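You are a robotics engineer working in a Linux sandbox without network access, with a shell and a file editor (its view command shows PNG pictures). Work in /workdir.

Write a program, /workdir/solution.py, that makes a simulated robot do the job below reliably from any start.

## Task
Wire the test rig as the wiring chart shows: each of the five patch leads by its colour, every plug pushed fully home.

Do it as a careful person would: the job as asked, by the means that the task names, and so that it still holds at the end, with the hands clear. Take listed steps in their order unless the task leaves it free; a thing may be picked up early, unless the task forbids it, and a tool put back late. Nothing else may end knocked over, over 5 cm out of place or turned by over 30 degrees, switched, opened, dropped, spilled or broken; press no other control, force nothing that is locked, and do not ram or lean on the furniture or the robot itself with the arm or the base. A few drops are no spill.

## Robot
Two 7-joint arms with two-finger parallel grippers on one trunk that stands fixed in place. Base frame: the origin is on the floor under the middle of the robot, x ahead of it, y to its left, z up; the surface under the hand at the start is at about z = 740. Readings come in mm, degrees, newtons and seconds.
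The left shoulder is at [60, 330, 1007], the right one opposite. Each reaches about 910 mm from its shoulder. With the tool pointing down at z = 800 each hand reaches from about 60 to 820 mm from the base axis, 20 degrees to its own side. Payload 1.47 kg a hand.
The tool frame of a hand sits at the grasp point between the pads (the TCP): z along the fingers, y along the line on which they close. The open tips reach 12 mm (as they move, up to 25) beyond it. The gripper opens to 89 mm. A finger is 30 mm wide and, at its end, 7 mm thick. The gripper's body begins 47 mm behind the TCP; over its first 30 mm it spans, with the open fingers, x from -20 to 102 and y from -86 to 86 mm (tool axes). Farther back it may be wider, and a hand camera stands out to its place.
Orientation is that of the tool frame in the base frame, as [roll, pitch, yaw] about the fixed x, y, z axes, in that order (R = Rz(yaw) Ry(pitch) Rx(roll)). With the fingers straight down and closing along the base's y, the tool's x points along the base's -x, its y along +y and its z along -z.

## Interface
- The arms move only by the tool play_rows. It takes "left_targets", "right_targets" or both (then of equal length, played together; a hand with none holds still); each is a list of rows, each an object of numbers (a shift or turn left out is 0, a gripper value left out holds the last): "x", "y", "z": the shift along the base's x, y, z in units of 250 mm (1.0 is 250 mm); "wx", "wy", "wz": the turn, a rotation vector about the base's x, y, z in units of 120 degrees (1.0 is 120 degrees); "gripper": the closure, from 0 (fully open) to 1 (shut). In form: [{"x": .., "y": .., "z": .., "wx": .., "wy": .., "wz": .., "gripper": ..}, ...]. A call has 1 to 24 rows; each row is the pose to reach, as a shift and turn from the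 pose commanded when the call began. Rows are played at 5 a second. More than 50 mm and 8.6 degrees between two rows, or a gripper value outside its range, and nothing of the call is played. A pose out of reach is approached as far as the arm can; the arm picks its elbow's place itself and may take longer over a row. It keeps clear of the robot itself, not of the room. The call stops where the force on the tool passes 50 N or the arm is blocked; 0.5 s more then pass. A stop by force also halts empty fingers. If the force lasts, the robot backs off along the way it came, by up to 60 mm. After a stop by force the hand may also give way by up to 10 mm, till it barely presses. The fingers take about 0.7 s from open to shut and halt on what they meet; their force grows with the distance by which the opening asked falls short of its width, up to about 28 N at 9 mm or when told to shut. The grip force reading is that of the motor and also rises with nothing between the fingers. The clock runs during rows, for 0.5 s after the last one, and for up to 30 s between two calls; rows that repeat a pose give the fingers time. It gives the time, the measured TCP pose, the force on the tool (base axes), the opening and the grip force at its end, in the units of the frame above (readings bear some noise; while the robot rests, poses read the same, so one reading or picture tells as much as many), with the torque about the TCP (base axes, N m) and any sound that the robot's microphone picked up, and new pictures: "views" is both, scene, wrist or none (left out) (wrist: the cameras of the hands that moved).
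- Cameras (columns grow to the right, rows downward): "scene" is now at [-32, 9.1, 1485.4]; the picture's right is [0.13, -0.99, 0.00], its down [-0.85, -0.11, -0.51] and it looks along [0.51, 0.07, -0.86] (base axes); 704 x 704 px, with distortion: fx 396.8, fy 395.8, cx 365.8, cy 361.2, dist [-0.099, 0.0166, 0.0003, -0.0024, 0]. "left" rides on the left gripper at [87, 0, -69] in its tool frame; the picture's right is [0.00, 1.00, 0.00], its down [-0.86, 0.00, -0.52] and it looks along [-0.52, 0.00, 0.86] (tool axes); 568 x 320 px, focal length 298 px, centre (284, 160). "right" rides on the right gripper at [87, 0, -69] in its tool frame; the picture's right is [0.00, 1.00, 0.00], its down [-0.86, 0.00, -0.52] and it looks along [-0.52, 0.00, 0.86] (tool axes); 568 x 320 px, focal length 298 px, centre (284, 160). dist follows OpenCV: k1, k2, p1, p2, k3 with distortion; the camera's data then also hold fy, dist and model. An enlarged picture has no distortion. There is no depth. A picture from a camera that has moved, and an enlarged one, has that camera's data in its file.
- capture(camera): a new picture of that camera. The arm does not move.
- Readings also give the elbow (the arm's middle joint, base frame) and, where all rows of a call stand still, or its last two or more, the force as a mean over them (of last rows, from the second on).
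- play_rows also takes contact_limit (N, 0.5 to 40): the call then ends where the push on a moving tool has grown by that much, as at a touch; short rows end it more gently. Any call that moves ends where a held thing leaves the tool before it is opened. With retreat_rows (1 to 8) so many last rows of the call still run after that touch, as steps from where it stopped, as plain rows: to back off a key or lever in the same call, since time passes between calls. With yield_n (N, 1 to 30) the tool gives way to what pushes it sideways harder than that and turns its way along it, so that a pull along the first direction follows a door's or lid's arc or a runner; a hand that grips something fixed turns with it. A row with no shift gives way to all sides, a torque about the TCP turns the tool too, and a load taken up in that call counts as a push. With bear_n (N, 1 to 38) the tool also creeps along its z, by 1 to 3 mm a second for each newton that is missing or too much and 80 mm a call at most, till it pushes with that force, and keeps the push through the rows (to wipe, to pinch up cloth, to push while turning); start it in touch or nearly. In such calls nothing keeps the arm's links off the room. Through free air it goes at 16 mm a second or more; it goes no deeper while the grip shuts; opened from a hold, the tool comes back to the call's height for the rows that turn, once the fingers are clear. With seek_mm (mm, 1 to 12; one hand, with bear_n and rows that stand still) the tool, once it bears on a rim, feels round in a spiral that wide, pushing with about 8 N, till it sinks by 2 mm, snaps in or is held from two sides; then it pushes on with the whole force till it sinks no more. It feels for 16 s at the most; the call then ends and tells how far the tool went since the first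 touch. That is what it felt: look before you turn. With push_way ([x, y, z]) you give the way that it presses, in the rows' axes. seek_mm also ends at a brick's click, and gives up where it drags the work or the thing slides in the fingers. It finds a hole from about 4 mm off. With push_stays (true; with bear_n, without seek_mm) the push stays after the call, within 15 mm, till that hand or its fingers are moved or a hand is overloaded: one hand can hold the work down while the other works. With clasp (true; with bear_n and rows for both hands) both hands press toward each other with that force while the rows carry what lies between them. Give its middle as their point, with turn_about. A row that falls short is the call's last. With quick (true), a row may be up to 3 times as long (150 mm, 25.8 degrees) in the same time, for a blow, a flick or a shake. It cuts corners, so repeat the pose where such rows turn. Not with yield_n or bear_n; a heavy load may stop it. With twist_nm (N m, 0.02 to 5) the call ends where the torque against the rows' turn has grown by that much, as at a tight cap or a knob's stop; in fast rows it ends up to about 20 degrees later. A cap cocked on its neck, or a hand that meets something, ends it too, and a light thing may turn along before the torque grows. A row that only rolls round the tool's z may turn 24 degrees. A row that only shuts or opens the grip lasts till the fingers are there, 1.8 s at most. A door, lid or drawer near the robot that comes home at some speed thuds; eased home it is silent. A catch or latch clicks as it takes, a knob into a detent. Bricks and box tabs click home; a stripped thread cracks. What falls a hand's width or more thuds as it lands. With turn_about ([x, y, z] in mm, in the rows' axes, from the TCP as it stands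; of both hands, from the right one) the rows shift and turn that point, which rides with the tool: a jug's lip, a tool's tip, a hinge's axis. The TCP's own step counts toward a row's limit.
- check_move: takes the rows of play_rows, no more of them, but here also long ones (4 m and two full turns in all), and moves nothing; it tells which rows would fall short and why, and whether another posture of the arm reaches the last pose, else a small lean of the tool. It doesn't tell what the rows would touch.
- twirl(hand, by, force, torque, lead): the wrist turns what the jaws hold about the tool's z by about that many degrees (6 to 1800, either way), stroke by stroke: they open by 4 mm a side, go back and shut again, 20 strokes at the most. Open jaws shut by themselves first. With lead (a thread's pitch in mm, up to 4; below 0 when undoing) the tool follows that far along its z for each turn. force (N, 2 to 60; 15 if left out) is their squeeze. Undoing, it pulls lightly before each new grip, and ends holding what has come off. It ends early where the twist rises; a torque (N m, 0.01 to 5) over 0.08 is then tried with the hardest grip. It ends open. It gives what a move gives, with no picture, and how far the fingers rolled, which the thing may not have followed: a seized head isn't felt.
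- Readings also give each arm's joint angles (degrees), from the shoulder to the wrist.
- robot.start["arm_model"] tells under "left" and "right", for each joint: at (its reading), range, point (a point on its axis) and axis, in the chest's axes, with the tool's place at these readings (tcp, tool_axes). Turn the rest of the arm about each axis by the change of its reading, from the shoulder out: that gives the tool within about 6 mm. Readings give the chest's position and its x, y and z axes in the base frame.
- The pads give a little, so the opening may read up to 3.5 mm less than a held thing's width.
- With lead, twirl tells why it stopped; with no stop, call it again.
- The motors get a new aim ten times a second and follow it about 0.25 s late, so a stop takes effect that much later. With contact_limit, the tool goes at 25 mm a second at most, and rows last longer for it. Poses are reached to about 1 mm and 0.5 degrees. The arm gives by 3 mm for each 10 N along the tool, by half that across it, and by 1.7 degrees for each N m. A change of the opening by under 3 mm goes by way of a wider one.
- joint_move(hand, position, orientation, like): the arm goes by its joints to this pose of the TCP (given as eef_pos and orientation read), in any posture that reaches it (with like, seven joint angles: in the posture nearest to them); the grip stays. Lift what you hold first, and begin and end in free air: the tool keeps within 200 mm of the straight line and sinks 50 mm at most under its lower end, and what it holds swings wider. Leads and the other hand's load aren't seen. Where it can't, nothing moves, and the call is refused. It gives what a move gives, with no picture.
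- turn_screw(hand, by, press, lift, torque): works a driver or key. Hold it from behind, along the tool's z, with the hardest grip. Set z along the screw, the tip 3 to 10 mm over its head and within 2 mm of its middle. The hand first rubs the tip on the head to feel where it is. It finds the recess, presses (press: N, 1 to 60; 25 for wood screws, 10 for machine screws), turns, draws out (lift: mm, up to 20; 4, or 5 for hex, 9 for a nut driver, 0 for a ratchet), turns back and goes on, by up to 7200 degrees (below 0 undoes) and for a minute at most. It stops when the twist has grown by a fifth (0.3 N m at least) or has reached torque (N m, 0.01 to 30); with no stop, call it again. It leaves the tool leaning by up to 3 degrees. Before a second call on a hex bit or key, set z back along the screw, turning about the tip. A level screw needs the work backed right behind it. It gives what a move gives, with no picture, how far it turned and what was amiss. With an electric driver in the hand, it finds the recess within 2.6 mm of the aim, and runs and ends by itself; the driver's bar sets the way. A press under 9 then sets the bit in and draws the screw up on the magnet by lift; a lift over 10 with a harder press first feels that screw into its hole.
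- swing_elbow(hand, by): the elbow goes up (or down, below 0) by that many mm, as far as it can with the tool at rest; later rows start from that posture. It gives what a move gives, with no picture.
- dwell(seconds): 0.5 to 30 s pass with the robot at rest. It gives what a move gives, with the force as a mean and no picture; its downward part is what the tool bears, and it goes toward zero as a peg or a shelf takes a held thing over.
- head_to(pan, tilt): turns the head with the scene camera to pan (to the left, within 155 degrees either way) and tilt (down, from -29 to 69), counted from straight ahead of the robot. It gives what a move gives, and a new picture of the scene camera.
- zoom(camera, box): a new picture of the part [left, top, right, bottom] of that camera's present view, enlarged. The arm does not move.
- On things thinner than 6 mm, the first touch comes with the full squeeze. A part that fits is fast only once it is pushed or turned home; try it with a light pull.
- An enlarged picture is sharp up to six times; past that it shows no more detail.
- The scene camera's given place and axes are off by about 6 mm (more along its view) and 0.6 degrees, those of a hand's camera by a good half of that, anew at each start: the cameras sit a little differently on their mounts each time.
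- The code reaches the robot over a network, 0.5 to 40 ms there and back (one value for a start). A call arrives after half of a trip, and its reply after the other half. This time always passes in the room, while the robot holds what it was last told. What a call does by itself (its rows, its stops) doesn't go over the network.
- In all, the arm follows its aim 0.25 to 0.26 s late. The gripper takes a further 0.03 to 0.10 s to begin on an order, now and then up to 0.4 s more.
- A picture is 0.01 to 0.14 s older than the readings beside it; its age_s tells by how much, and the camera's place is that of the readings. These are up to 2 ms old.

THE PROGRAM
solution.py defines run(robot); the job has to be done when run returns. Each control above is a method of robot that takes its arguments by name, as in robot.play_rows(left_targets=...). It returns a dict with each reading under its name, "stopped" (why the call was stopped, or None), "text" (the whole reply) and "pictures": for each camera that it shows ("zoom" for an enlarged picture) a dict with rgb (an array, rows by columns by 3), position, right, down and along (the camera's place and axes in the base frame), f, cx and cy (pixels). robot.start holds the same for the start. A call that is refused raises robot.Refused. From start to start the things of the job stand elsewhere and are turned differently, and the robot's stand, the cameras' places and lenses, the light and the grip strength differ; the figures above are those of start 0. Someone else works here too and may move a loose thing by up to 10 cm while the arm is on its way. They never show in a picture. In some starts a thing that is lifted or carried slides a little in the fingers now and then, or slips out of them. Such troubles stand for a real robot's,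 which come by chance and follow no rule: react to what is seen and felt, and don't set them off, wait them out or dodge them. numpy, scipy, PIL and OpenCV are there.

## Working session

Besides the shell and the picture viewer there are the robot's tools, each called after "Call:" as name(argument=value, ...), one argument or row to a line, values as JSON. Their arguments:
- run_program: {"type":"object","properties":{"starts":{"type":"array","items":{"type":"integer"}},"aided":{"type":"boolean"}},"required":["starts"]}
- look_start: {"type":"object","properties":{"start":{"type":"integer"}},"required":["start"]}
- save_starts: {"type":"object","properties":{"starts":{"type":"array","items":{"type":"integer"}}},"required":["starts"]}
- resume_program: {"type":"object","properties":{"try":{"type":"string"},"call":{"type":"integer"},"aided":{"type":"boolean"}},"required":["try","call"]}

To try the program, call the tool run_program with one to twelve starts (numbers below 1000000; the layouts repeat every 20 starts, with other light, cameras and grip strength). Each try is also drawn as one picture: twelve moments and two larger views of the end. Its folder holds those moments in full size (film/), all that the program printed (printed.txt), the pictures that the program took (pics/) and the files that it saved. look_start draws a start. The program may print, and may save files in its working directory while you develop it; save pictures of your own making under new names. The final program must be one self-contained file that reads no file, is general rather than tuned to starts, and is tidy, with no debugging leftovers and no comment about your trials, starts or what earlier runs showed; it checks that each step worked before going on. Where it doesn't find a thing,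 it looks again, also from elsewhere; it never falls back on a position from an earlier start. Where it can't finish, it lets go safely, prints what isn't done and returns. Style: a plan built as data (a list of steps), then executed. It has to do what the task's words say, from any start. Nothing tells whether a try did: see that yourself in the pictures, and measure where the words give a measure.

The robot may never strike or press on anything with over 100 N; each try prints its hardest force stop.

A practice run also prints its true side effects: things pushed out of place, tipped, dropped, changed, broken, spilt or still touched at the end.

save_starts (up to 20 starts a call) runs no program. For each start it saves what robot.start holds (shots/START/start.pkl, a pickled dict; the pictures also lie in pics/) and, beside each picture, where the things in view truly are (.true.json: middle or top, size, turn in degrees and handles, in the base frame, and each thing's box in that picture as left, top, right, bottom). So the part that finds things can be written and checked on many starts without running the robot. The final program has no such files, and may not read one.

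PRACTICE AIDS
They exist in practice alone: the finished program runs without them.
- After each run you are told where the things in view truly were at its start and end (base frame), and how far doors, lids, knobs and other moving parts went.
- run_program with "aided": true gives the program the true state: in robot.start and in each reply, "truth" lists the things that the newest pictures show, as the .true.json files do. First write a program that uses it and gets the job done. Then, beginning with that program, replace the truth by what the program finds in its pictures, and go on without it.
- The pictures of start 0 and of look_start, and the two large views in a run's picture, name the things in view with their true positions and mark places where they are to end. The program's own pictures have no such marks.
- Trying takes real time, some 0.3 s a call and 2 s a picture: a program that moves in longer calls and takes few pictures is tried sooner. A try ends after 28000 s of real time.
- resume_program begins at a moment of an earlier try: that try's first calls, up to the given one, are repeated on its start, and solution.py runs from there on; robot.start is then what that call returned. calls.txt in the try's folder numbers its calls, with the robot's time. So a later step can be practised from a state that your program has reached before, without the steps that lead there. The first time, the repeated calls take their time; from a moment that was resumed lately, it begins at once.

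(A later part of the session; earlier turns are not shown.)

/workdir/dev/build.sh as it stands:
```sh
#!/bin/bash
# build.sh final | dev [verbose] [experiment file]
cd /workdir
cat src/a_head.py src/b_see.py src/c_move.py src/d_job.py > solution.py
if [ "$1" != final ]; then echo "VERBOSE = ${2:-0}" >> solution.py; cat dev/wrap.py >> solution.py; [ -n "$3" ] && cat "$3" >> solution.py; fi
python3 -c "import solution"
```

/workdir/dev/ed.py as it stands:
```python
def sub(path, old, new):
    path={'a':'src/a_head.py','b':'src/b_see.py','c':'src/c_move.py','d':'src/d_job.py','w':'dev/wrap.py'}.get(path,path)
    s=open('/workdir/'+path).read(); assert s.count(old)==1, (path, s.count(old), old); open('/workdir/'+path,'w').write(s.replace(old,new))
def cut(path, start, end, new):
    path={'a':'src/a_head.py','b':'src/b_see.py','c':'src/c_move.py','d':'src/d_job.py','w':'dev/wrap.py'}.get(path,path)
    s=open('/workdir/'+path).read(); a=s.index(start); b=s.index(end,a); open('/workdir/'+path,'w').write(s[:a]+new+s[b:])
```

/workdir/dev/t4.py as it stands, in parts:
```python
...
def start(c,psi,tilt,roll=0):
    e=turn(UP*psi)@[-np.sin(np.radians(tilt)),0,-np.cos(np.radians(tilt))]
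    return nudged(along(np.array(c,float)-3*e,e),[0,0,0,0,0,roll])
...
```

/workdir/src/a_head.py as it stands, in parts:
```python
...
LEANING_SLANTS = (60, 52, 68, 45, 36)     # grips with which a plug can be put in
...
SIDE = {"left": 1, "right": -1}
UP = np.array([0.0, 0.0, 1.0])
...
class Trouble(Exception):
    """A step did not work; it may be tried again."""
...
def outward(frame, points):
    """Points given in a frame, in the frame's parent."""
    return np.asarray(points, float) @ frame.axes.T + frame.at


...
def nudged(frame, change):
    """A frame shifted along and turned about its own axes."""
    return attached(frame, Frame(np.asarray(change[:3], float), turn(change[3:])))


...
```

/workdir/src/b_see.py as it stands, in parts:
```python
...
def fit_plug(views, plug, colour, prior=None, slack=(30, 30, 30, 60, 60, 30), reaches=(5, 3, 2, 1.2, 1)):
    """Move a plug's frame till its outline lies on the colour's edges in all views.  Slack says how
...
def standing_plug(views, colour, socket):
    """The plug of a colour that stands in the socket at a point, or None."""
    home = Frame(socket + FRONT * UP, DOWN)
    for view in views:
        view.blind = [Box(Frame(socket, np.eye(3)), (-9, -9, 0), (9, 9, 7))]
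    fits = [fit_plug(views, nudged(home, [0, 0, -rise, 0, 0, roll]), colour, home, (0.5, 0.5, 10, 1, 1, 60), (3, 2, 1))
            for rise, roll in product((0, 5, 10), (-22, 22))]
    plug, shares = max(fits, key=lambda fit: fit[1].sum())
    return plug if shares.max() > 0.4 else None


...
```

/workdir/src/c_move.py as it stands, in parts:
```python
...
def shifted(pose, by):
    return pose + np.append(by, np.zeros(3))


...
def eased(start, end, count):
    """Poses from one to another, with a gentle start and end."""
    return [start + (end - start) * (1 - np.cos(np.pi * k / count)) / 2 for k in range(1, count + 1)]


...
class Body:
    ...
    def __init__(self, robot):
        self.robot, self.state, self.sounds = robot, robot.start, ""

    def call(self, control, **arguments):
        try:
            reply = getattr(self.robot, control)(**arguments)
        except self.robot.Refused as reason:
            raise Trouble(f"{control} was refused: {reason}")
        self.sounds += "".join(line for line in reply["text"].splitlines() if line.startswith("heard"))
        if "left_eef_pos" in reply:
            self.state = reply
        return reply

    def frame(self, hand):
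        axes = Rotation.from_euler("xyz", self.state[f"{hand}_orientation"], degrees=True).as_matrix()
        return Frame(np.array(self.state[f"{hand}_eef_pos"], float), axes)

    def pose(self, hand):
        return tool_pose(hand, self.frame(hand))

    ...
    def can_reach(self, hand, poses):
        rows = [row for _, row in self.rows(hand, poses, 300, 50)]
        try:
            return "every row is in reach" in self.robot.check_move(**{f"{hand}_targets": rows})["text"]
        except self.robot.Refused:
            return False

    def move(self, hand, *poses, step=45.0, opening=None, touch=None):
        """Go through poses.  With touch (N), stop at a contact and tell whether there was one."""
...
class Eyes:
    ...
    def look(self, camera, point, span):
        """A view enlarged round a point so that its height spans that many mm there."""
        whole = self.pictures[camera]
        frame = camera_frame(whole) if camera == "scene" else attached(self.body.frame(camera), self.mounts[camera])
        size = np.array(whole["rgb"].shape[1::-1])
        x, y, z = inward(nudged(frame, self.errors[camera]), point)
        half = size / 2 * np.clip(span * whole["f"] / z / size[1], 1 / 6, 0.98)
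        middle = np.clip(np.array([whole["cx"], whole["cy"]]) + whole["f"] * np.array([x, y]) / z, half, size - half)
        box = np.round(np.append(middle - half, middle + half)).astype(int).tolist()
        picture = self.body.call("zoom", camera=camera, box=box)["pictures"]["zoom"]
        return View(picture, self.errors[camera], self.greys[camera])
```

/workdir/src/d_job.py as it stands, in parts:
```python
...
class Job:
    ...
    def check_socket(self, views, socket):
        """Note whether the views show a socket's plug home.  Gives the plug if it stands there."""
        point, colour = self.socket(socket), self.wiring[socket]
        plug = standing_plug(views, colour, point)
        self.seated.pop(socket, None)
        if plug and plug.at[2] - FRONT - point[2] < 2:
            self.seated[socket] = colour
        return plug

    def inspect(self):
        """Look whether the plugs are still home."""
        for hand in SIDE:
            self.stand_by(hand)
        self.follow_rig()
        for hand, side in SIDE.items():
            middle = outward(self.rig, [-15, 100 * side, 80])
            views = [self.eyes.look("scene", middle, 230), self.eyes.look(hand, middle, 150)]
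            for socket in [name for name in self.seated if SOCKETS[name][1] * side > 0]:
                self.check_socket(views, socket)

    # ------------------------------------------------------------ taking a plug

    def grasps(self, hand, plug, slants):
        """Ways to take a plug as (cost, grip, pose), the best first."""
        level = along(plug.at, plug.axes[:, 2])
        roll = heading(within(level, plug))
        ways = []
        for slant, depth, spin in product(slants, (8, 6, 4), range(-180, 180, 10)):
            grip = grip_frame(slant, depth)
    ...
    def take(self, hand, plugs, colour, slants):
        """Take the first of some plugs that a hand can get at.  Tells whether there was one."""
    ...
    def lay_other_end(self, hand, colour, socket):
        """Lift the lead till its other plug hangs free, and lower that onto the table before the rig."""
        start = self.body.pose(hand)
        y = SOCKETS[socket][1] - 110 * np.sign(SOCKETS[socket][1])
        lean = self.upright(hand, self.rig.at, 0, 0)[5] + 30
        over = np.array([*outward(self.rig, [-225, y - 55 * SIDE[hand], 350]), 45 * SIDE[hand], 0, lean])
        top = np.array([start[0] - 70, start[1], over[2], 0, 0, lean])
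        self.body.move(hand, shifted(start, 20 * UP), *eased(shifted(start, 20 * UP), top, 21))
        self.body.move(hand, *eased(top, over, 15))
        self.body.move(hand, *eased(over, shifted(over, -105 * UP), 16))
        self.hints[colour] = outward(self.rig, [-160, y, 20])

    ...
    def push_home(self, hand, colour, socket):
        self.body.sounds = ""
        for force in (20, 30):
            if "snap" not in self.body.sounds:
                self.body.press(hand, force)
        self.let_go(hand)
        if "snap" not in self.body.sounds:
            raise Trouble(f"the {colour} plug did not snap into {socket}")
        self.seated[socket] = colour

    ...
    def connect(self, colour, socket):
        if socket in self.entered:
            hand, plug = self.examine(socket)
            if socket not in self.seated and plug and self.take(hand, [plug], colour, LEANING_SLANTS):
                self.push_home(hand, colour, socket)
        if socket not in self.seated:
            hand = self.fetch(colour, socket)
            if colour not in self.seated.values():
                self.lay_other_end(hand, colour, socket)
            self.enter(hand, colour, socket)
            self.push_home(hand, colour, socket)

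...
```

```bash
cd /workdir/dev; python3 - <<'E'
from ed import *
sub('c','''        self.robot, self.state, self.sounds = robot, robot.start, ""
''','''        self.robot, self.state = robot, robot.start
        self.sounds, self.at_rest = "", True
''')
sub('c','''        if "left_eef_pos" in reply:
            self.state = reply
        return reply
''','''        if "left_eef_pos" in reply:
            self.state, self.at_rest = reply, False
        return reply

    def rest(self):
        """Let the last move die away."""
        if not self.at_rest:
            self.call("dwell", seconds=0.5)
            self.at_rest = True
''')
sub('c','''        whole = self.pictures[camera]
''','''        self.body.rest()
        whole = self.pictures[camera]
''')
cut('d',"        for hand, side in SIDE.items():\n            middle","    # ------------------------------------------------------------ taking","""        views = [self.eyes.look(camera, outward(self.rig, [-15, y * side, 80]), span)
                 for hand, side in SIDE.items() for camera, y, span in (("scene", 100, 230), (hand, 70, 170))]
        for socket in list(self.seated):
            self.check_socket(views, socket)

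""")
sub('d',"point[2] < 2:","point[2] < 1.6:")
sub('d',"for force in (20, 30):","for force in (20, 25):")
sub('d',"""            if socket not in self.seated and plug and self.take(hand, [plug], colour, LEANING_SLANTS):
                self.push_home(hand, colour, socket)
""","""            if plug and socket not in self.seated:
                if not self.take(hand, [plug], colour, LEANING_SLANTS):
                    raise Trouble(f"the {colour} plug stands high in {socket}, out of the fingers' reach")
                self.push_home(hand, colour, socket)
""")
cut('d',"        over = np.array([*outward(self.rig, [-225,","        self.body.move(hand, shifted(start, 20 * UP), *eased","""        for x in (-235, -215, -190):
            over = np.array([*outward(self.rig, [x, y + 40 * SIDE[hand], 350]), -30 * SIDE[hand], 0, lean])
            top, low = np.array([start[0] - 70, start[1], over[2], 0, 0, lean]), shifted(over, -105 * UP)
            if self.body.can_reach(hand, [top, over, low]):
                break
""")
sub('d',"*eased(over, shifted(over, -105 * UP), 16))","*eased(over, low, 16))")
sub('b',"""    fits = [fit_plug(views, nudged(home, [0, 0, -rise, 0, 0, roll]), colour, home, (0.5, 0.5, 10, 1, 1, 60), (3, 2, 1))
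            for rise, roll in product((0, 5, 10), (-22, 22))]
    plug, shares = max(fits, key=lambda fit: fit[1].sum())
    return plug if shares.max() > 0.4 else None
""","""    fits = [fit_plug(views, nudged(home, [0, 0, -rise, 0, 0, roll]), colour, home, (0.5, 0.5, 10, 1, 1, 60), (3, 2, 1))
            for rise, roll in product((0, 5, 10), (-22, 22))]
    plug, shares = max(fits, key=lambda fit: fit[1].sum())
    return plug if shares.sum() > 0.9 else None
""")
E
cd ..; grep -n "lay_other_end(self" -A18 src/d_job.py; dev/build.sh dev 0
```

```text
296:    def lay_other_end(self, hand, colour, socket):
297-        """Lift the lead till its other plug hangs free, and lower that onto the table before the rig."""
298-        start = self.body.pose(hand)
299-        y = SOCKETS[socket][1] - 110 * np.sign(SOCKETS[socket][1])
300-        lean = self.upright(hand, self.rig.at, 0, 0)[5] + 30
301-        for x in (-235, -215, -190):
302-            over = np.array([*outward(self.rig, [x, y + 40 * SIDE[hand], 350]), -30 * SIDE[hand], 0, lean])
303-            top, low = np.array([start[0] - 70, start[1], over[2], 0, 0, lean]), shifted(over, -105 * UP)
304-            if self.body.can_reach(hand, [top, over, low]):
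305-                break
306-        self.body.move(hand, shifted(start, 20 * UP), *eased(shifted(start, 20 * UP), top, 21))
307-        self.body.move(hand, *eased(top, over, 15))
308-        self.body.move(hand, *eased(over, low, 16))
309-        self.hints[colour] = outward(self.rig, [-160, y, 20])
310-
311-    # ------------------------------------------------------------ plugging in
312-
313-    def upright(self, hand, point, yaw, height):
314-        """The pose that holds the plug pin down with its front face at a height over a point."""
```

Call:
run_program(
  starts=[37,22],
  aided=true,
)

```text
start 37: the program ran to its end; ended at 529 s after 375 calls; force stops 0; side effects: none; picture: runs/015_start37/film.png
truly, at the start (base frame, mm): red patch lead middle [460.0, 315.0, 748.0]; red banana plug middle [354.0, 332.0, 751.0], turned -88.0 degrees; red banana plug middle [356.0, 292.0, 751.0], turned -88.0 degrees; black patch lead middle [463.0, 239.0, 748.0]; black banana plug middle [357.0, 256.0, 751.0], turned -88.0 degrees; black banana plug middle [358.0, 216.0, 751.0], turned -88.0 degrees; green patch lead middle [465.0, 163.0, 748.0]; green banana plug middle [360.0, 180.0, 751.0], turned -88.0 degrees; green banana plug middle [361.0, 140.0, 751.0], turned -88.0 degrees; yellow patch lead middle [452.0, -380.0, 748.0]; yellow banana plug middle [348.0, -359.0, 751.0], turned -90.0 degrees; yellow banana plug middle [347.0, -399.0, 751.0], turned -90.0 degrees; blue patch lead middle [452.0, -456.0, 748.0]; blue banana plug middle [347.0, -435.0, 751.0], turned -90.0 degrees; blue banana plug middle [347.0, -475.0, 751.0], turned -90.0 degrees; test rig middle [459.0, -112.0, 783.0], turned -91.0 degrees
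truly, at the end (base frame, mm): red patch lead middle [508.0, 7.0, 882.0]; red banana plug middle [482.0, -65.0, 807.0], turned 180.0 degrees; red banana plug middle [451.0, 60.0, 827.0], turned -91.0 degrees; black patch lead middle [494.0, -18.0, 869.0]; black banana plug middle [447.0, -64.0, 807.0], turned 179.0 degrees; black banana plug middle [450.0, 12.0, 827.0], turned -91.0 degrees; green patch lead middle [457.0, -29.0, 885.0]; green banana plug middle [414.0, 37.0, 827.0], turned -91.0 degrees; green banana plug middle [412.0, -100.0, 807.0], turned -1.0 degrees; yellow patch lead middle [506.0, -230.0, 873.0]; yellow banana plug middle [480.0, -157.0, 807.0], turned 179.0 degrees; yellow banana plug middle [446.0, -276.0, 807.0], turned -91.0 degrees; blue patch lead middle [459.0, -203.0, 891.0]; blue banana plug middle [429.0, -156.0, 807.0], turned 179.0 degrees; blue banana plug middle [409.0, -223.0, 807.0], turned -92.0 degrees; white banana plug middle [347.0, -511.0, 751.0], turned -90.0 degrees
ing #68 red ([-0.0, 0.1, 0.1], [0.64, 0.26, 0.0, 0.76])
  standing #68 black ([0.1, 0.1, -0.2], [0.97, 0.94, 0.0, 0.61])
  standing #68 black ([0.1, -0.1, -0.4], [0.89, 0.68, 0.0, 0.62])
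  standing #68 blue ([-0.2, -0.0, -0.1], [0.0, 0.89, 0.91, 0.73])
  standing #68 blue ([0.1, 0.2, 1.6], [0.0, 0.52, 0.82, 0.81])
  standing #68 green ([0.2, -0.2, 0.4], [0.93, 0.93, 0.0, 0.69])
  standing #68 green ([0.1, -0.4, 1.1], [0.91, 0.74, 0.92, 0.83])
494.9 call 302 == connect ('blue', 'BRIDGE OUT B') cpu 71
494.9 call 302 == examine ('BRIDGE OUT B',) cpu 71
  standing #72 blue ([0.2, -0.1, 1.1], [0.93, 0.8])
  after BRIDGE OUT B [ 428.4 -155.4  795.5] [([429.0, -156.0, 807.0], 179.0, 0), ([409.0, -223.0, 807.0], -92.0, 0)]
507.2 call 308 == inspect () cpu 71
  rig now [ 459.3 -112.   740.5] -1.15
  standing #75 yellow ([-0.1, 0.0, 0.1], [0.0, 0.64, 0.92, 0.95])
  standing #75 yellow ([-0.1, 0.1, 0.4], [0.34, 0.54, 0.83, 0.9])
  standing #75 red ([-0.0, 0.1, 0.4], [0.91, 0.92, 0.0, 0.56])
  standing #75 red ([0.1, 0.1, 0.0], [0.62, 0.27, 0.0, 0.7])
  standing #75 black ([0.0, 0.1, -0.3], [0.98, 0.99, 0.0, 0.64])
  standing #75 black ([0.1, -0.1, -0.4], [0.88, 0.69, 0.0, 0.66])
  standing #75 blue ([-0.3, 0.0, 0.1], [0.0, 0.92, 0.88, 0.65])
  standing #75 green ([0.1, -0.2, 0.3], [0.85, 0.93, 0.0, 0.76])
  standing #75 green ([0.1, -0.4, 1.2], [0.9, 0.7, 0.91, 0.81])
  standing #75 blue ([0.0, 0.2, 1.8], [0.0, 0.52, 0.82, 0.78])
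511.4 call 315 == connect ('blue', 'BRIDGE OUT B') cpu 77
511.4 call 315 == examine ('BRIDGE OUT B',) cpu 77
  standing #79 blue ([0.1, 0.1, 0.9], [0.94, 0.81])
  after BRIDGE OUT B [ 428.4 -155.4  795.5] [([429.0, -156.0, 807.0], 179.0, 0), ([409.0, -223.0, 807.0], -92.0, 0)]
524.2 call 321 == inspect () cpu 78
  rig now [ 459.3 -112.   740.5] -1.15
  standing #82 yellow ([-0.1, 0.0, 0.2], [0.0, 0.64, 0.96, 0.94])
  standing #82 yellow ([-0.2, 0.1, 0.5], [0.35, 0.53, 0.83, 0.92])
  standing #82 red ([0.0, 0.1, 0.4], [0.91, 0.93, 0.0, 0.56])
  standing #82 red ([0.1, 0.1, 0.1], [0.64, 0.24, 0.0, 0.79])
  standing #82 black ([0.1, 0.1, -0.2], [0.98, 0.96, 0.0, 0.61])
  standing #82 black ([0.0, -0.1, -0.3], [0.87, 0.67, 0.0, 0.58])
  standing #82 blue ([-0.3, 0.0, 0.2], [0.0, 0.91, 0.88, 0.74])
  standing #82 green ([0.1, -0.2, 0.4], [0.94, 0.93, 0.0, 0.8])
  standing #82 green ([0.0, -0.4, 1.4], [0.91, 0.7, 0.92, 0.81])
  standing #82 blue ([0.0, 0.1, 1.9], [0.0, 0.5, 0.78, 0.77])
Not done: blue to BRIDGE OUT B.
calls 328 pictures 86 cpu 87

start 22: the program ran to its end; ended at 873 s after 668 calls; force stops 0; side effects: black patch a is still touched; picture: runs/015_start22/film.png
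truly, at the start (base frame, mm): red patch lead middle [401.0, 524.0, 748.0]; red banana plug middle [295.0, 538.0, 751.0], turned -87.0 degrees; red banana plug middle [297.0, 498.0, 751.0], turned -87.0 degrees; black patch lead middle [405.0, 448.0, 748.0]; black banana plug middle [299.0, 462.0, 751.0], turned -87.0 degrees; black banana plug middle [301.0, 422.0, 751.0], turned -87.0 degrees; green patch lead middle [409.0, 372.0, 748.0]; green banana plug middle [303.0, 386.0, 751.0], turned -87.0 degrees; green banana plug middle [305.0, 346.0, 751.0], turned -87.0 degrees; yellow patch lead middle [429.0, -198.0, 748.0]; yellow banana plug middle [326.0, -169.0, 751.0], turned -94.0 degrees; yellow banana plug middle [323.0, -209.0, 751.0], turned -95.0 degrees; blue patch lead middle [424.0, -273.0, 748.0]; blue banana plug middle [321.0, -245.0, 751.0], turned -94.0 degrees; blue banana plug middle [318.0, -285.0, 751.0], turned -95.0 degrees; test rig middle [414.0, 94.0, 783.0], turned -89.0 degrees
truly, at the end (base frame, mm): red patch lead middle [452.0, 210.0, 883.0]; red banana plug middle [435.0, 142.0, 807.0], turned 4.0 degrees; red banana plug middle [399.0, 266.0, 827.0], turned -89.0 degrees; black patch lead middle [367.0, 170.0, 873.0]; black banana plug middle [259.0, 157.0, 833.0], turned 81.0 degrees; black banana plug middle [400.0, 218.0, 827.0], turned -89.0 degrees; green patch lead middle [382.0, 195.0, 860.0]; green banana plug middle [363.0, 241.0, 827.0], turned -74.0 degrees; green banana plug middle [366.0, 105.0, 807.0], turned 83.0 degrees; yellow patch lead middle [460.0, -20.0, 889.0]; yellow banana plug middle [437.0, 50.0, 807.0], turned -150.0 degrees; yellow banana plug middle [406.0, -70.0, 807.0], turned -90.0 degrees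; blue patch lead middle [418.0, 4.0, 889.0]; blue banana plug middle [385.0, 49.0, 807.0], turned -180.0 degrees; blue banana plug middle [368.0, -19.0, 807.0], turned -90.0 degrees; white banana plug middle [315.0, -321.0, 751.0], turned -94.0 degrees
 #140 black [239.0, 153.0, 752.0] true [([229.0, 157.0, 749.0], 104.0, 78), ([400.0, 218.0, 827.0], -89.0, 0)]
     found c[229.5, 155.8, 748.8] psi 14 tilt 78.7 roll -2 [0.9, 0.9] clutter 0.017
     found c[307.4, 128.8, 819.7] psi -141 tilt 45.5 roll 30 [0.67, 0.66] clutter 0.05
  refit #142 c[229.1, 156.1, 748.8] psi 13 tilt 78.8 roll -2 [0.99] true [([229.0, 157.0, 749.0], 104.0, 78)]
  closed left pose [244.0, 160.0, 773.0, 13.0, -0.0, 34.0] nominal [-2.5  0.  26.5] held [-4.4 -0.  25.7] w 13.1 true [([229.0, 156.0, 749.0], 104.0, 78)]
    873.0 l n24 [243.6, 159.9, 856.4, -8.6, -0.0, -29.2] F [-0.1, -0.4, -0.3] w 12.8 27.1 q [99, -79, -50, 181, -79, 80, -84] el 1095 left hand out of reach, approached as far as the arm can: row 14 (row 14: joint 4 at its end (1 is at the shoulder); short by 4.0 mm and 5.0 degrees)
  after BRIDGE DC - [400.1 140.8 795.6] [([259.0, 157.0, 833.0], 81.0, 15), ([400.0, 218.0, 827.0], -89.0, 0)]
connect black BRIDGE DC -: the left hand did not arrive: None
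Traceback (most recent call last):
  File "solution.py", line 1171, in attempt
    getattr(job, name)(*arguments)
    ~~~~~~~~~~~~~~~~~~^^^^^^^^^^^^
  File "solution.py", line 1262, in f
    try: r = f0(self, *a, **k)
             ~~^^^^^^^^^^^^^^^
  File "solution.py", line 1137, in connect
    self.enter(hand, colour, socket)
    ~~~~~~~~~~^^^^^^^^^^^^^^^^^^^^^^
  File "solution.py", line 1072, in enter
    self.body.move(hand, *rise, gate, hover, step=20)
    ~~~~~~~~~~~~~~^^^^^^^^^^^^^^^^^^^^^^^^^^^^^^^^^^^
  File "solution.py", line 1291, in _move
    r = _move0(self, hand, *p, **k)
  File "solution.py", line 662, in move
    raise Trouble(f"the {hand} hand did not arrive: {self.state['stopped']}")
<run_path>.Trouble: the left hand did not arrive: None

During handling of the above exception, another exception occurred:

Traceback (most recent call last):
  File "solution.py", line 1326, in run
    try: (globals().get('experiment') or _run0)(robot)
         ~~~~~~~~~~~~~~~~~~~~~~~~~~~~~~~~~~~~~~^^^^^^^
  File "solution.py", line 1188, in run
    attempt(job, *step)
    ~~~~~~~^^^^^^^^^^^^
  File "solution.py", line 1175, in attempt
    job.recover()
    ~~~~~~~~~~~^^
  File "solution.py", line 1321, in _recover
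    if _D['troubles'] > globals().get('MAX_TROUBLES', 5): raise RuntimeError('too many troubles')
                                                          ^^^^^^^^^^^^^^^^^^^^^^^^^^^^^^^^^^^^^^^
RuntimeError: too many troubles

calls 567 pictures 143 cpu 144
```

```bash
cd /workdir; cat > dev/brief.sh <<'E'
#!/bin/bash
# short view of a run's log
grep -v "refit #\|settled\|heard: snap\|standing #\|rig now\|^  rig \|^  chart\|^    *found\|  closed \|probe False\|^  File\|^    [a-z~]" /workdir/runs/$1/printed.txt | cut -c1-${2:-190}
E
chmod +x dev/brief.sh; dev/brief.sh 015_start37 170 | grep -v "grip #\|stereo #" | head -50; echo; dev/brief.sh 015_start22 230 | grep -v "grip #"
```

```text
0.0 call 0 == park ('left',) cpu 2
4.5 call 2 == park ('right',) cpu 2
6.8 call 4 == find_rig () cpu 2
12.4 call 10 == read_chart () cpu 4
12.4 call 12 == calibrate ('left',) cpu 4
24.6 call 21 == park ('left',) cpu 5
34.7 call 26 == calibrate ('right',) cpu 5
50.8 call 38 == look_round () cpu 7
50.8 call 41 == connect ('yellow', 'LOAD 10 OHM') cpu 8
  after LOAD 10 OHM [ 446.  -275.7  795.5] [([331.0, -141.0, 754.0], -148.0, 63), ([446.0, -276.0, 807.0], -91.0, 1)]
97.5 call 65 == connect ('yellow', 'BRIDGE OUT A') cpu 13
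    127.2 r n9 [457.6, -156.5, 843.7, -1.2, -0.3, -29.6] F [0.0, 0.8, 0.7] w 13.4 21.0 q [37, -3, -16, 150, -67, 13, -94] el 1305 stopped in row 8 (right hand): touch
   probe True [ 2.2 -0.5 -0.1]
  after BRIDGE OUT A [ 480.4 -156.4  795.5] [([481.0, -157.0, 807.0], 179.0, 1), ([446.0, -276.0, 807.0], -91.0, 0)]
139.3 call 93 == connect ('red', 'SUPPLY +') cpu 19
  after SUPPLY + [450.8  60.2 815.5] [([330.0, 12.0, 760.0], 138.0, 45), ([451.0, 60.0, 827.0], -91.0, 0)]
188.8 call 119 == connect ('red', 'BRIDGE DC +') cpu 24
  after BRIDGE DC + [482.3 -64.4 795.5] [([482.0, -65.0, 807.0], 180.0, 1), ([451.0, 60.0, 827.0], -91.0, 0)]
222.8 call 141 == connect ('black', 'SUPPLY -') cpu 27
    266.9 l n9 [428.9, 12.3, 855.0, -0.8, 0.4, -31.3] F [-0.5, -0.7, -3.7] w 12.9 21.2 q [72, 5, -28, 138, -55, 23, -87] el 1294 stopped in row 9 (left hand): touch
   probe True [-0.5  0.1 -7.5]
  after SUPPLY - [449.8  12.2 815.5] [([329.0, -75.0, 756.0], 146.0, 58), ([450.0, 12.0, 827.0], -91.0, 1)]
272.7 call 169 == connect ('black', 'BRIDGE DC -') cpu 33
  after BRIDGE DC - [447.3 -63.7 795.5] [([447.0, -64.0, 807.0], 179.0, 1), ([450.0, 12.0, 827.0], -91.0, 1)]
310.8 call 196 == connect ('blue', 'LOAD COM') cpu 38
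  after LOAD COM [ 409.1 -223.   795.5] [([334.0, -127.0, 758.0], -140.0, 53), ([409.0, -223.0, 807.0], -91.0, 0)]
361.1 call 222 == connect ('blue', 'BRIDGE OUT B') cpu 44
  after BRIDGE OUT B [ 428.4 -155.4  795.5] [([429.0, -155.0, 807.0], 178.0, 1), ([409.0, -223.0, 807.0], -91.0, 0)]
393.4 call 244 == connect ('green', 'SUPPLY EARTH') cpu 49
  after SUPPLY EARTH [414.3  36.9 815.5] [([414.0, 36.0, 827.0], -91.0, 1), ([305.0, -80.0, 753.0], -33.0, 64)]
446.2 call 271 == connect ('green', 'BRIDGE EARTH') cpu 57
446.2 call 271 == park ('left',) cpu 57
  after BRIDGE EARTH [411.6 -99.  795.5] [([414.0, 37.0, 827.0], -91.0, 1), ([412.0, -100.0, 807.0], -1.0, 1)]
489.9 call 295 == inspect () cpu 65
494.9 call 302 == connect ('blue', 'BRIDGE OUT B') cpu 71
494.9 call 302 == examine ('BRIDGE OUT B',) cpu 71
  after BRIDGE OUT B [ 428.4 -155.4  795.5] [([429.0, -156.0, 807.0], 179.0, 0), ([409.0, -223.0, 807.0], -92.0, 0)]
507.2 call 308 == inspect () cpu 71
511.4 call 315 == connect ('blue', 'BRIDGE OUT B') cpu 77
511.4 call 315 == examine ('BRIDGE OUT B',) cpu 77
  after BRIDGE OUT B [ 428.4 -155.4  795.5] [([429.0, -156.0, 807.0], 179.0, 0), ([409.0, -223.0, 807.0], -92.0, 0)]
524.2 call 321 == inspect () cpu 78
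Not done: blue to BRIDGE OUT B.
calls 328 pictures 86 cpu 87

0.0 call 0 == park ('left',) cpu 2
10.3 call 2 == park ('right',) cpu 2
15.0 call 4 == find_rig () cpu 2
20.6 call 10 == read_chart () cpu 3
20.6 call 12 == calibrate ('left',) cpu 4
37.1 call 24 == calibrate ('right',) cpu 5
53.3 call 36 == look_round () cpu 7
56.3 call 41 == connect ('yellow', 'LOAD 10 OHM') cpu 7
  stereo #15 yellow [327.0, -170.0, 752.0] true [([326.0, -169.0, 751.0], -94.0, 90), ([323.0, -209.0, 751.0], -95.0, 90)]
  after LOAD 10 OHM [405.9 -71.1 795.6] [([303.0, 22.0, 751.0], -105.0, 78), ([406.0, -70.0, 807.0], -90.0, 1)]
102.9 call 68 == connect ('yellow', 'BRIDGE OUT A') cpu 13
102.9 call 68 == park ('right',) cpu 13
  stereo #20 yellow [254.0, 37.0, 761.0] true [([303.0, 22.0, 751.0], -105.0, 78), ([406.0, -70.0, 807.0], -90.0, 1)]
    138.2 r n9 [413.1, 50.6, 838.0, 0.6, -0.9, -61.9] F [-1.0, 0.5, 1.0] w 18.0 26.7 q [66, 18, -3, 132, -97, 52, -35] el 1271 stopped in row 7 (right hand): touch
   probe True [-0.6  0.6 -1.1]
    147.3 r n9 [415.9, 50.4, 838.5, 0.5, -1.1, -63.4] F [0.2, -0.1, 0.6] w 18.0 27.2 q [66, 18, -2, 132, -98, 54, -34] el 1271 stopped in row 7 (right hand): touch
   probe True [ 2.4 -0.   0.2]
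    155.1 r n9 [414.5, 50.5, 838.4, 1.1, -1.1, -63.8] F [0.0, -0.1, 1.0] w 18.0 26.7 q [66, 18, -2, 133, -99, 54, -33] el 1267 stopped in row 7 (right hand): touch
   probe True [-0.6  0.8  0.4]
  after BRIDGE OUT A [436.3  49.3 795.6] [([437.0, 50.0, 807.0], -150.0, 1), ([406.0, -70.0, 807.0], -90.0, 0)]
168.5 call 122 == connect ('red', 'SUPPLY +') cpu 22
  stereo #31 red [300.0, 498.0, 752.0] true [([295.0, 538.0, 751.0], -87.0, 90), ([297.0, 498.0, 751.0], -87.0, 90)]
    213.4 l n9 [378.6, 264.8, 864.5, 0.7, -0.3, -30.5] F [0.3, -0.6, 1.1] w 12.8 26.8 q [77, -93, -72, 172, -101, 85, -110] el 1006 stopped in row 7 (left hand): touch
   probe True [ 1.3 -0.8  0.1]
    221.1 l n9 [377.5, 265.2, 859.9, 1.2, 0.3, -29.8] F [-1.0, 2.1, 1.5] w 12.8 27.1 q [78, -92, -72, 172, -101, 85, -108] el 1015 stopped in row 8 (left hand): touch
   probe True [-0.4  0.4 -4.9]
  after SUPPLY + [399.4 264.8 815.6] [([284.0, 220.0, 761.0], 139.0, 44), ([399.0, 266.0, 827.0], -89.0, 0)]
226.5 call 158 == connect ('red', 'BRIDGE DC +') cpu 29
  stereo #38 red [253.0, 153.0, 761.0] true [([284.0, 220.0, 761.0], 139.0, 44), ([399.0, 266.0, 827.0], -89.0, 0)]
    245.0 l n22 [286.8, 226.1, 865.3, -0.9, -2.5, -24.8] F [-0.1, 0.0, 0.2] w 13.1 27.4 q [88, -116, -63, 181, -89, 110, -101] el 902 left hand out of reach, approached as far as the arm can: row 12 (row 12: joint 2, 4 at its end 
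  after BRIDGE DC + [435.1 141.3 795.6] [([302.0, 225.0, 845.0], 179.0, 6), ([399.0, 266.0, 827.0], -89.0, 0)]
connect red BRIDGE DC +: the left hand did not arrive: None
245.0 call 172 == recover () cpu 31
245.0 call 172 == put_down ('left',) cpu 31
    251.5 l n14 [222.1, 149.9, 787.4, -0.2, -0.2, 10.0] F [0.2, 0.3, 0.0] w 13.1 27.0 q [114, -84, -84, 161, -73, 85, -86] el 1043 stopped in row 10 (left hand): touch
256.6 call 178 == park ('left',) cpu 31
260.9 call 180 == connect ('red', 'BRIDGE DC +') cpu 31
260.9 call 180 == look_round () cpu 31
  stereo #44 red [267.0, 184.0, 752.0] true [([266.0, 182.0, 748.0], 67.0, 84), ([399.0, 266.0, 827.0], -89.0, 0)]
    291.7 l n24 [272.1, 191.6, 857.5, 10.0, -1.5, -38.5] F [-0.5, 0.8, -0.9] w 13.3 27.1 q [110, -84, -56, 181, -90, 103, -60] el 1066 left hand out of reach, approached as far as the arm can: row 17 (row 17: joint 4 at its end (1
  after BRIDGE DC + [435.1 141.3 795.6] [([435.0, 142.0, 807.0], 3.0, 1), ([399.0, 266.0, 827.0], -89.0, 0)]
304.3 call 209 == connect ('black', 'SUPPLY -') cpu 38
304.3 call 209 == park ('left',) cpu 39
  stereo #49 black [300.0, 460.0, 752.0] true [([299.0, 462.0, 751.0], -87.0, 90), ([301.0, 422.0, 751.0], -87.0, 90)]
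    349.6 l n9 [380.4, 217.4, 857.5, 0.9, 0.1, -28.8] F [-1.0, 0.6, -2.4] w 12.9 26.9 q [28, -27, -14, 170, -61, 16, -108] el 1291 stopped in row 8 (left hand): touch
   probe True [-0.   0.2 -6.2]
  after SUPPLY - [400.  216.8 815.6] [([297.0, 159.0, 750.0], 128.0, 79), ([400.0, 218.0, 827.0], -89.0, 1)]
355.0 call 238 == connect ('black', 'BRIDGE DC -') cpu 45
  stereo #54 black [254.0, 105.0, 761.0] true [([297.0, 159.0, 750.0], 128.0, 79), ([400.0, 218.0, 827.0], -89.0, 1)]
  after BRIDGE DC - [400.1 140.8 795.6] [([298.0, 158.0, 751.0], 152.0, 79), ([400.0, 218.0, 827.0], -89.0, 1)]
connect black BRIDGE DC -: the black plug has to be laid down afresh
373.8 call 251 == recover () cpu 49
373.8 call 251 == put_down ('left',) cpu 49
    382.3 l n14 [223.3, 149.4, 768.0, -0.1, 0.1, 10.1] F [-0.3, -0.9, 0.9] w 12.6 27.3 q [66, -13, -25, 168, 3, 31, -140] el 1304 stopped in row 14 (left hand): touch
387.6 call 257 == park ('left',) cpu 49
391.0 call 259 == connect ('black', 'BRIDGE DC -') cpu 49
391.0 call 259 == look_round () cpu 49
   cannot reach left [541.0, 536.0, 990.0, 0.0, 0.0, 10.0]
  stereo #60 black [239.0, 153.0, 752.0] true [([228.0, 157.0, 749.0], 104.0, 77), ([400.0, 218.0, 827.0], -89.0, 1)]
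   cannot reach right [109.0, -383.0, 990.0, 0.0, 0.0, 10.0]
  stereo #62 black [306.0, 378.0, 752.0] true [([228.0, 157.0, 749.0], 104.0, 77), ([400.0, 218.0, 827.0], -89.0, 1)]
  stereo #64 black [264.0, 91.0, 753.0] true [([228.0, 157.0, 749.0], 104.0, 77), ([400.0, 218.0, 827.0], -89.0, 1)]
  stereo #66 black [260.0, 391.0, 753.0] true [([228.0, 157.0, 749.0], 104.0, 77), ([400.0, 218.0, 827.0], -89.0, 1)]
  stereo #68 black [268.0, -209.0, 753.0] true [([228.0, 157.0, 749.0], 104.0, 77), ([400.0, 218.0, 827.0], -89.0, 1)]
  stereo #70 black [444.0, 93.0, 753.0] true [([228.0, 157.0, 749.0], 104.0, 77), ([400.0, 218.0, 827.0], -89.0, 1)]
443.0 call 303 == park ('left',) cpu 57
  stereo #72 black [440.0, 393.0, 753.0] true [([228.0, 157.0, 749.0], 104.0, 77), ([400.0, 218.0, 827.0], -89.0, 1)]
   cannot reach left [443.0, 253.0, 849.0, 226.0, -22.0, 7.0]
   cannot reach left [442.0, 253.0, 848.0, 226.0, -22.0, -0.0]
   cannot reach left [444.0, 253.0, 850.0, 226.0, -22.0, 7.0]
   cannot reach left [439.0, 254.0, 849.0, 233.0, -15.0, 17.0]
  after BRIDGE DC - [400.1 140.8 795.6] [([228.0, 157.0, 749.0], 104.0, 77), ([400.0, 218.0, 827.0], -89.0, 1)]
connect black BRIDGE DC -: the black plug is no longer in its place
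471.1 call 316 == recover () cpu 63
473.6 call 318 == park ('right',) cpu 63
479.3 call 320 == connect ('black', 'BRIDGE DC -') cpu 63
479.3 call 320 == look_round () cpu 63
   cannot reach left [545.0, 532.0, 990.0, 0.0, 0.0, 10.0]
  stereo #78 black [239.0, 153.0, 752.0] true [([228.0, 157.0, 749.0], 104.0, 77), ([400.0, 218.0, 827.0], -89.0, 1)]
   cannot reach right [109.0, -383.0, 990.0, 0.0, 0.0, 10.0]
  stereo #80 black [306.0, 378.0, 752.0] true [([228.0, 157.0, 749.0], 104.0, 77), ([400.0, 218.0, 827.0], -89.0, 1)]
  stereo #82 black [264.0, 91.0, 753.0] true [([228.0, 157.0, 749.0], 104.0, 77), ([400.0, 218.0, 827.0], -89.0, 1)]
  stereo #84 black [260.0, 391.0, 753.0] true [([228.0, 157.0, 749.0], 104.0, 77), ([400.0, 218.0, 827.0], -89.0, 1)]
  stereo #86 black [268.0, -209.0, 753.0] true [([228.0, 157.0, 749.0], 104.0, 77), ([400.0, 218.0, 827.0], -89.0, 1)]
  stereo #88 black [444.0, 93.0, 753.0] true [([228.0, 157.0, 749.0], 104.0, 77), ([400.0, 218.0, 827.0], -89.0, 1)]
532.0 call 364 == park ('left',) cpu 73
  stereo #90 black [440.0, 393.0, 753.0] true [([228.0, 157.0, 749.0], 104.0, 77), ([400.0, 218.0, 827.0], -89.0, 1)]
   cannot reach left [441.0, 255.0, 849.0, 205.0, -17.0, 2.0]
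   cannot reach left [442.0, 256.0, 850.0, 205.0, -17.0, 2.0]
   cannot reach left [439.0, 258.0, 849.0, 214.0, -12.0, 5.0]
   cannot reach left [442.0, 253.0, 848.0, 196.0, -22.0, -1.0]
  after BRIDGE DC - [400.1 140.8 795.6] [([228.0, 157.0, 749.0], 104.0, 78), ([400.0, 218.0, 827.0], -89.0, 1)]
connect black BRIDGE DC -: the black plug is no longer in its place
562.4 call 377 == recover () cpu 83
565.0 call 379 == park ('right',) cpu 83
570.8 call 381 == connect ('blue', 'LOAD COM') cpu 83
570.8 call 381 == look_round () cpu 83
  stereo #96 blue [323.0, -248.0, 752.0] true [([321.0, -245.0, 751.0], -94.0, 90), ([318.0, -285.0, 751.0], -95.0, 90)]
  after LOAD COM [367.2 -19.6 795.6] [([285.0, 62.0, 758.0], -145.0, 53), ([368.0, -19.0, 807.0], -90.0, 0)]
620.6 call 412 == connect ('blue', 'BRIDGE OUT B') cpu 90
  stereo #101 blue [254.0, 89.0, 761.0] true [([285.0, 62.0, 758.0], -145.0, 53), ([368.0, -19.0, 807.0], -90.0, 0)]
  after BRIDGE OUT B [384.3  48.6 795.6] [([385.0, 50.0, 807.0], -180.0, 0), ([368.0, -19.0, 807.0], -90.0, 0)]
653.0 call 435 == connect ('green', 'SUPPLY EARTH') cpu 95
  stereo #106 green [307.0, 345.0, 752.0] true [([303.0, 386.0, 751.0], -87.0, 90), ([305.0, 346.0, 751.0], -87.0, 90)]
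   cannot reach left [342.0, 240.0, 849.0, 1.0, 0.0, -30.0]
  after SUPPLY EARTH [363.7 240.4 815.6] [([363.0, 241.0, 827.0], -74.0, 1), ([319.0, 73.0, 754.0], 120.0, 63)]
705.6 call 463 == connect ('green', 'BRIDGE EARTH') cpu 103
  stereo #111 green [253.0, 129.0, 761.0] true [([363.0, 241.0, 827.0], -74.0, 1), ([319.0, 73.0, 754.0], 120.0, 63)]
    725.9 l n4 [308.7, 91.4, 783.3, 47.0, -35.8, 28.0] F [-0.4, 0.8, 0.3] w 29.8 0.1 q [114, -50, -94, 170, 34, -13, -166] el 1193 stopped in row 4 (left hand): touch
  after BRIDGE EARTH [365.5 104.4 795.6] [([363.0, 241.0, 827.0], -74.0, 0), ([366.0, 105.0, 807.0], 83.0, 0)]
744.7 call 487 == inspect () cpu 111
749.2 call 494 == connect ('black', 'BRIDGE DC -') cpu 116
   cannot reach left [545.0, 532.0, 990.0, 0.0, 0.0, 10.0]
749.2 call 494 == look_round () cpu 117
   cannot reach left [541.0, 536.0, 990.0, 0.0, 0.0, 10.0]
  stereo #124 black [239.0, 153.0, 752.0] true [([229.0, 157.0, 749.0], 104.0, 78), ([400.0, 218.0, 827.0], -89.0, 0)]
   cannot reach right [109.0, -383.0, 990.0, 0.0, 0.0, 10.0]
   cannot reach left [119.0, 366.0, 990.0, 0.0, 0.0, 10.0]
  stereo #126 black [264.0, 91.0, 753.0] true [([229.0, 157.0, 749.0], 104.0, 78), ([400.0, 218.0, 827.0], -89.0, 0)]
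  stereo #128 black [260.0, 391.0, 753.0] true [([229.0, 157.0, 749.0], 104.0, 78), ([400.0, 218.0, 827.0], -89.0, 0)]
  stereo #130 black [268.0, -209.0, 753.0] true [([229.0, 157.0, 749.0], 104.0, 78), ([400.0, 218.0, 827.0], -89.0, 0)]
  stereo #132 black [444.0, 93.0, 753.0] true [([229.0, 157.0, 749.0], 104.0, 78), ([400.0, 218.0, 827.0], -89.0, 0)]
803.1 call 530 == park ('left',) cpu 125
  stereo #134 black [440.0, 393.0, 753.0] true [([229.0, 157.0, 749.0], 104.0, 78), ([400.0, 218.0, 827.0], -89.0, 0)]
   cannot reach left [441.0, 257.0, 850.0, 198.0, -16.0, -1.0]
   cannot reach left [439.0, 260.0, 851.0, 207.0, -11.0, 1.0]
   cannot reach left [442.0, 257.0, 851.0, 198.0, -16.0, -1.0]
   cannot reach left [441.0, 260.0, 852.0, 207.0, -11.0, 1.0]
   cannot reach left [450.0, 262.0, 851.0, 182.0, -5.0, -1.0]
   cannot reach left [450.0, 265.0, 852.0, 190.0, 0.0, -1.0]
   cannot reach left [452.0, 262.0, 852.0, 182.0, -5.0, -1.0]
   cannot reach left [452.0, 266.0, 852.0, 190.0, 0.0, -1.0]
  after BRIDGE DC - [400.1 140.8 795.6] [([229.0, 157.0, 749.0], 104.0, 78), ([400.0, 218.0, 827.0], -89.0, 0)]
connect black BRIDGE DC -: the black plug is no longer in its place
833.3 call 543 == recover () cpu 133
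836.0 call 545 == park ('right',) cpu 133
841.7 call 547 == connect ('black', 'BRIDGE DC -') cpu 133
841.7 call 547 == look_round () cpu 133
   cannot reach left [545.0, 532.0, 990.0, 0.0, 0.0, 10.0]
  stereo #140 black [239.0, 153.0, 752.0] true [([229.0, 157.0, 749.0], 104.0, 78), ([400.0, 218.0, 827.0], -89.0, 0)]
    873.0 l n24 [243.6, 159.9, 856.4, -8.6, -0.0, -29.2] F [-0.1, -0.4, -0.3] w 12.8 27.1 q [99, -79, -50, 181, -79, 80, -84] el 1095 left hand out of reach, approached as far as the arm can: row 14 (row 14: joint 4 at its end (1 
  after BRIDGE DC - [400.1 140.8 795.6] [([259.0, 157.0, 833.0], 81.0, 15), ([400.0, 218.0, 827.0], -89.0, 0)]
connect black BRIDGE DC -: the left hand did not arrive: None
Traceback (most recent call last):
<run_path>.Trouble: the left hand did not arrive: None

During handling of the above exception, another exception occurred:

Traceback (most recent call last):
RuntimeError: too many troubles

calls 567 pictures 143 cpu 144
```

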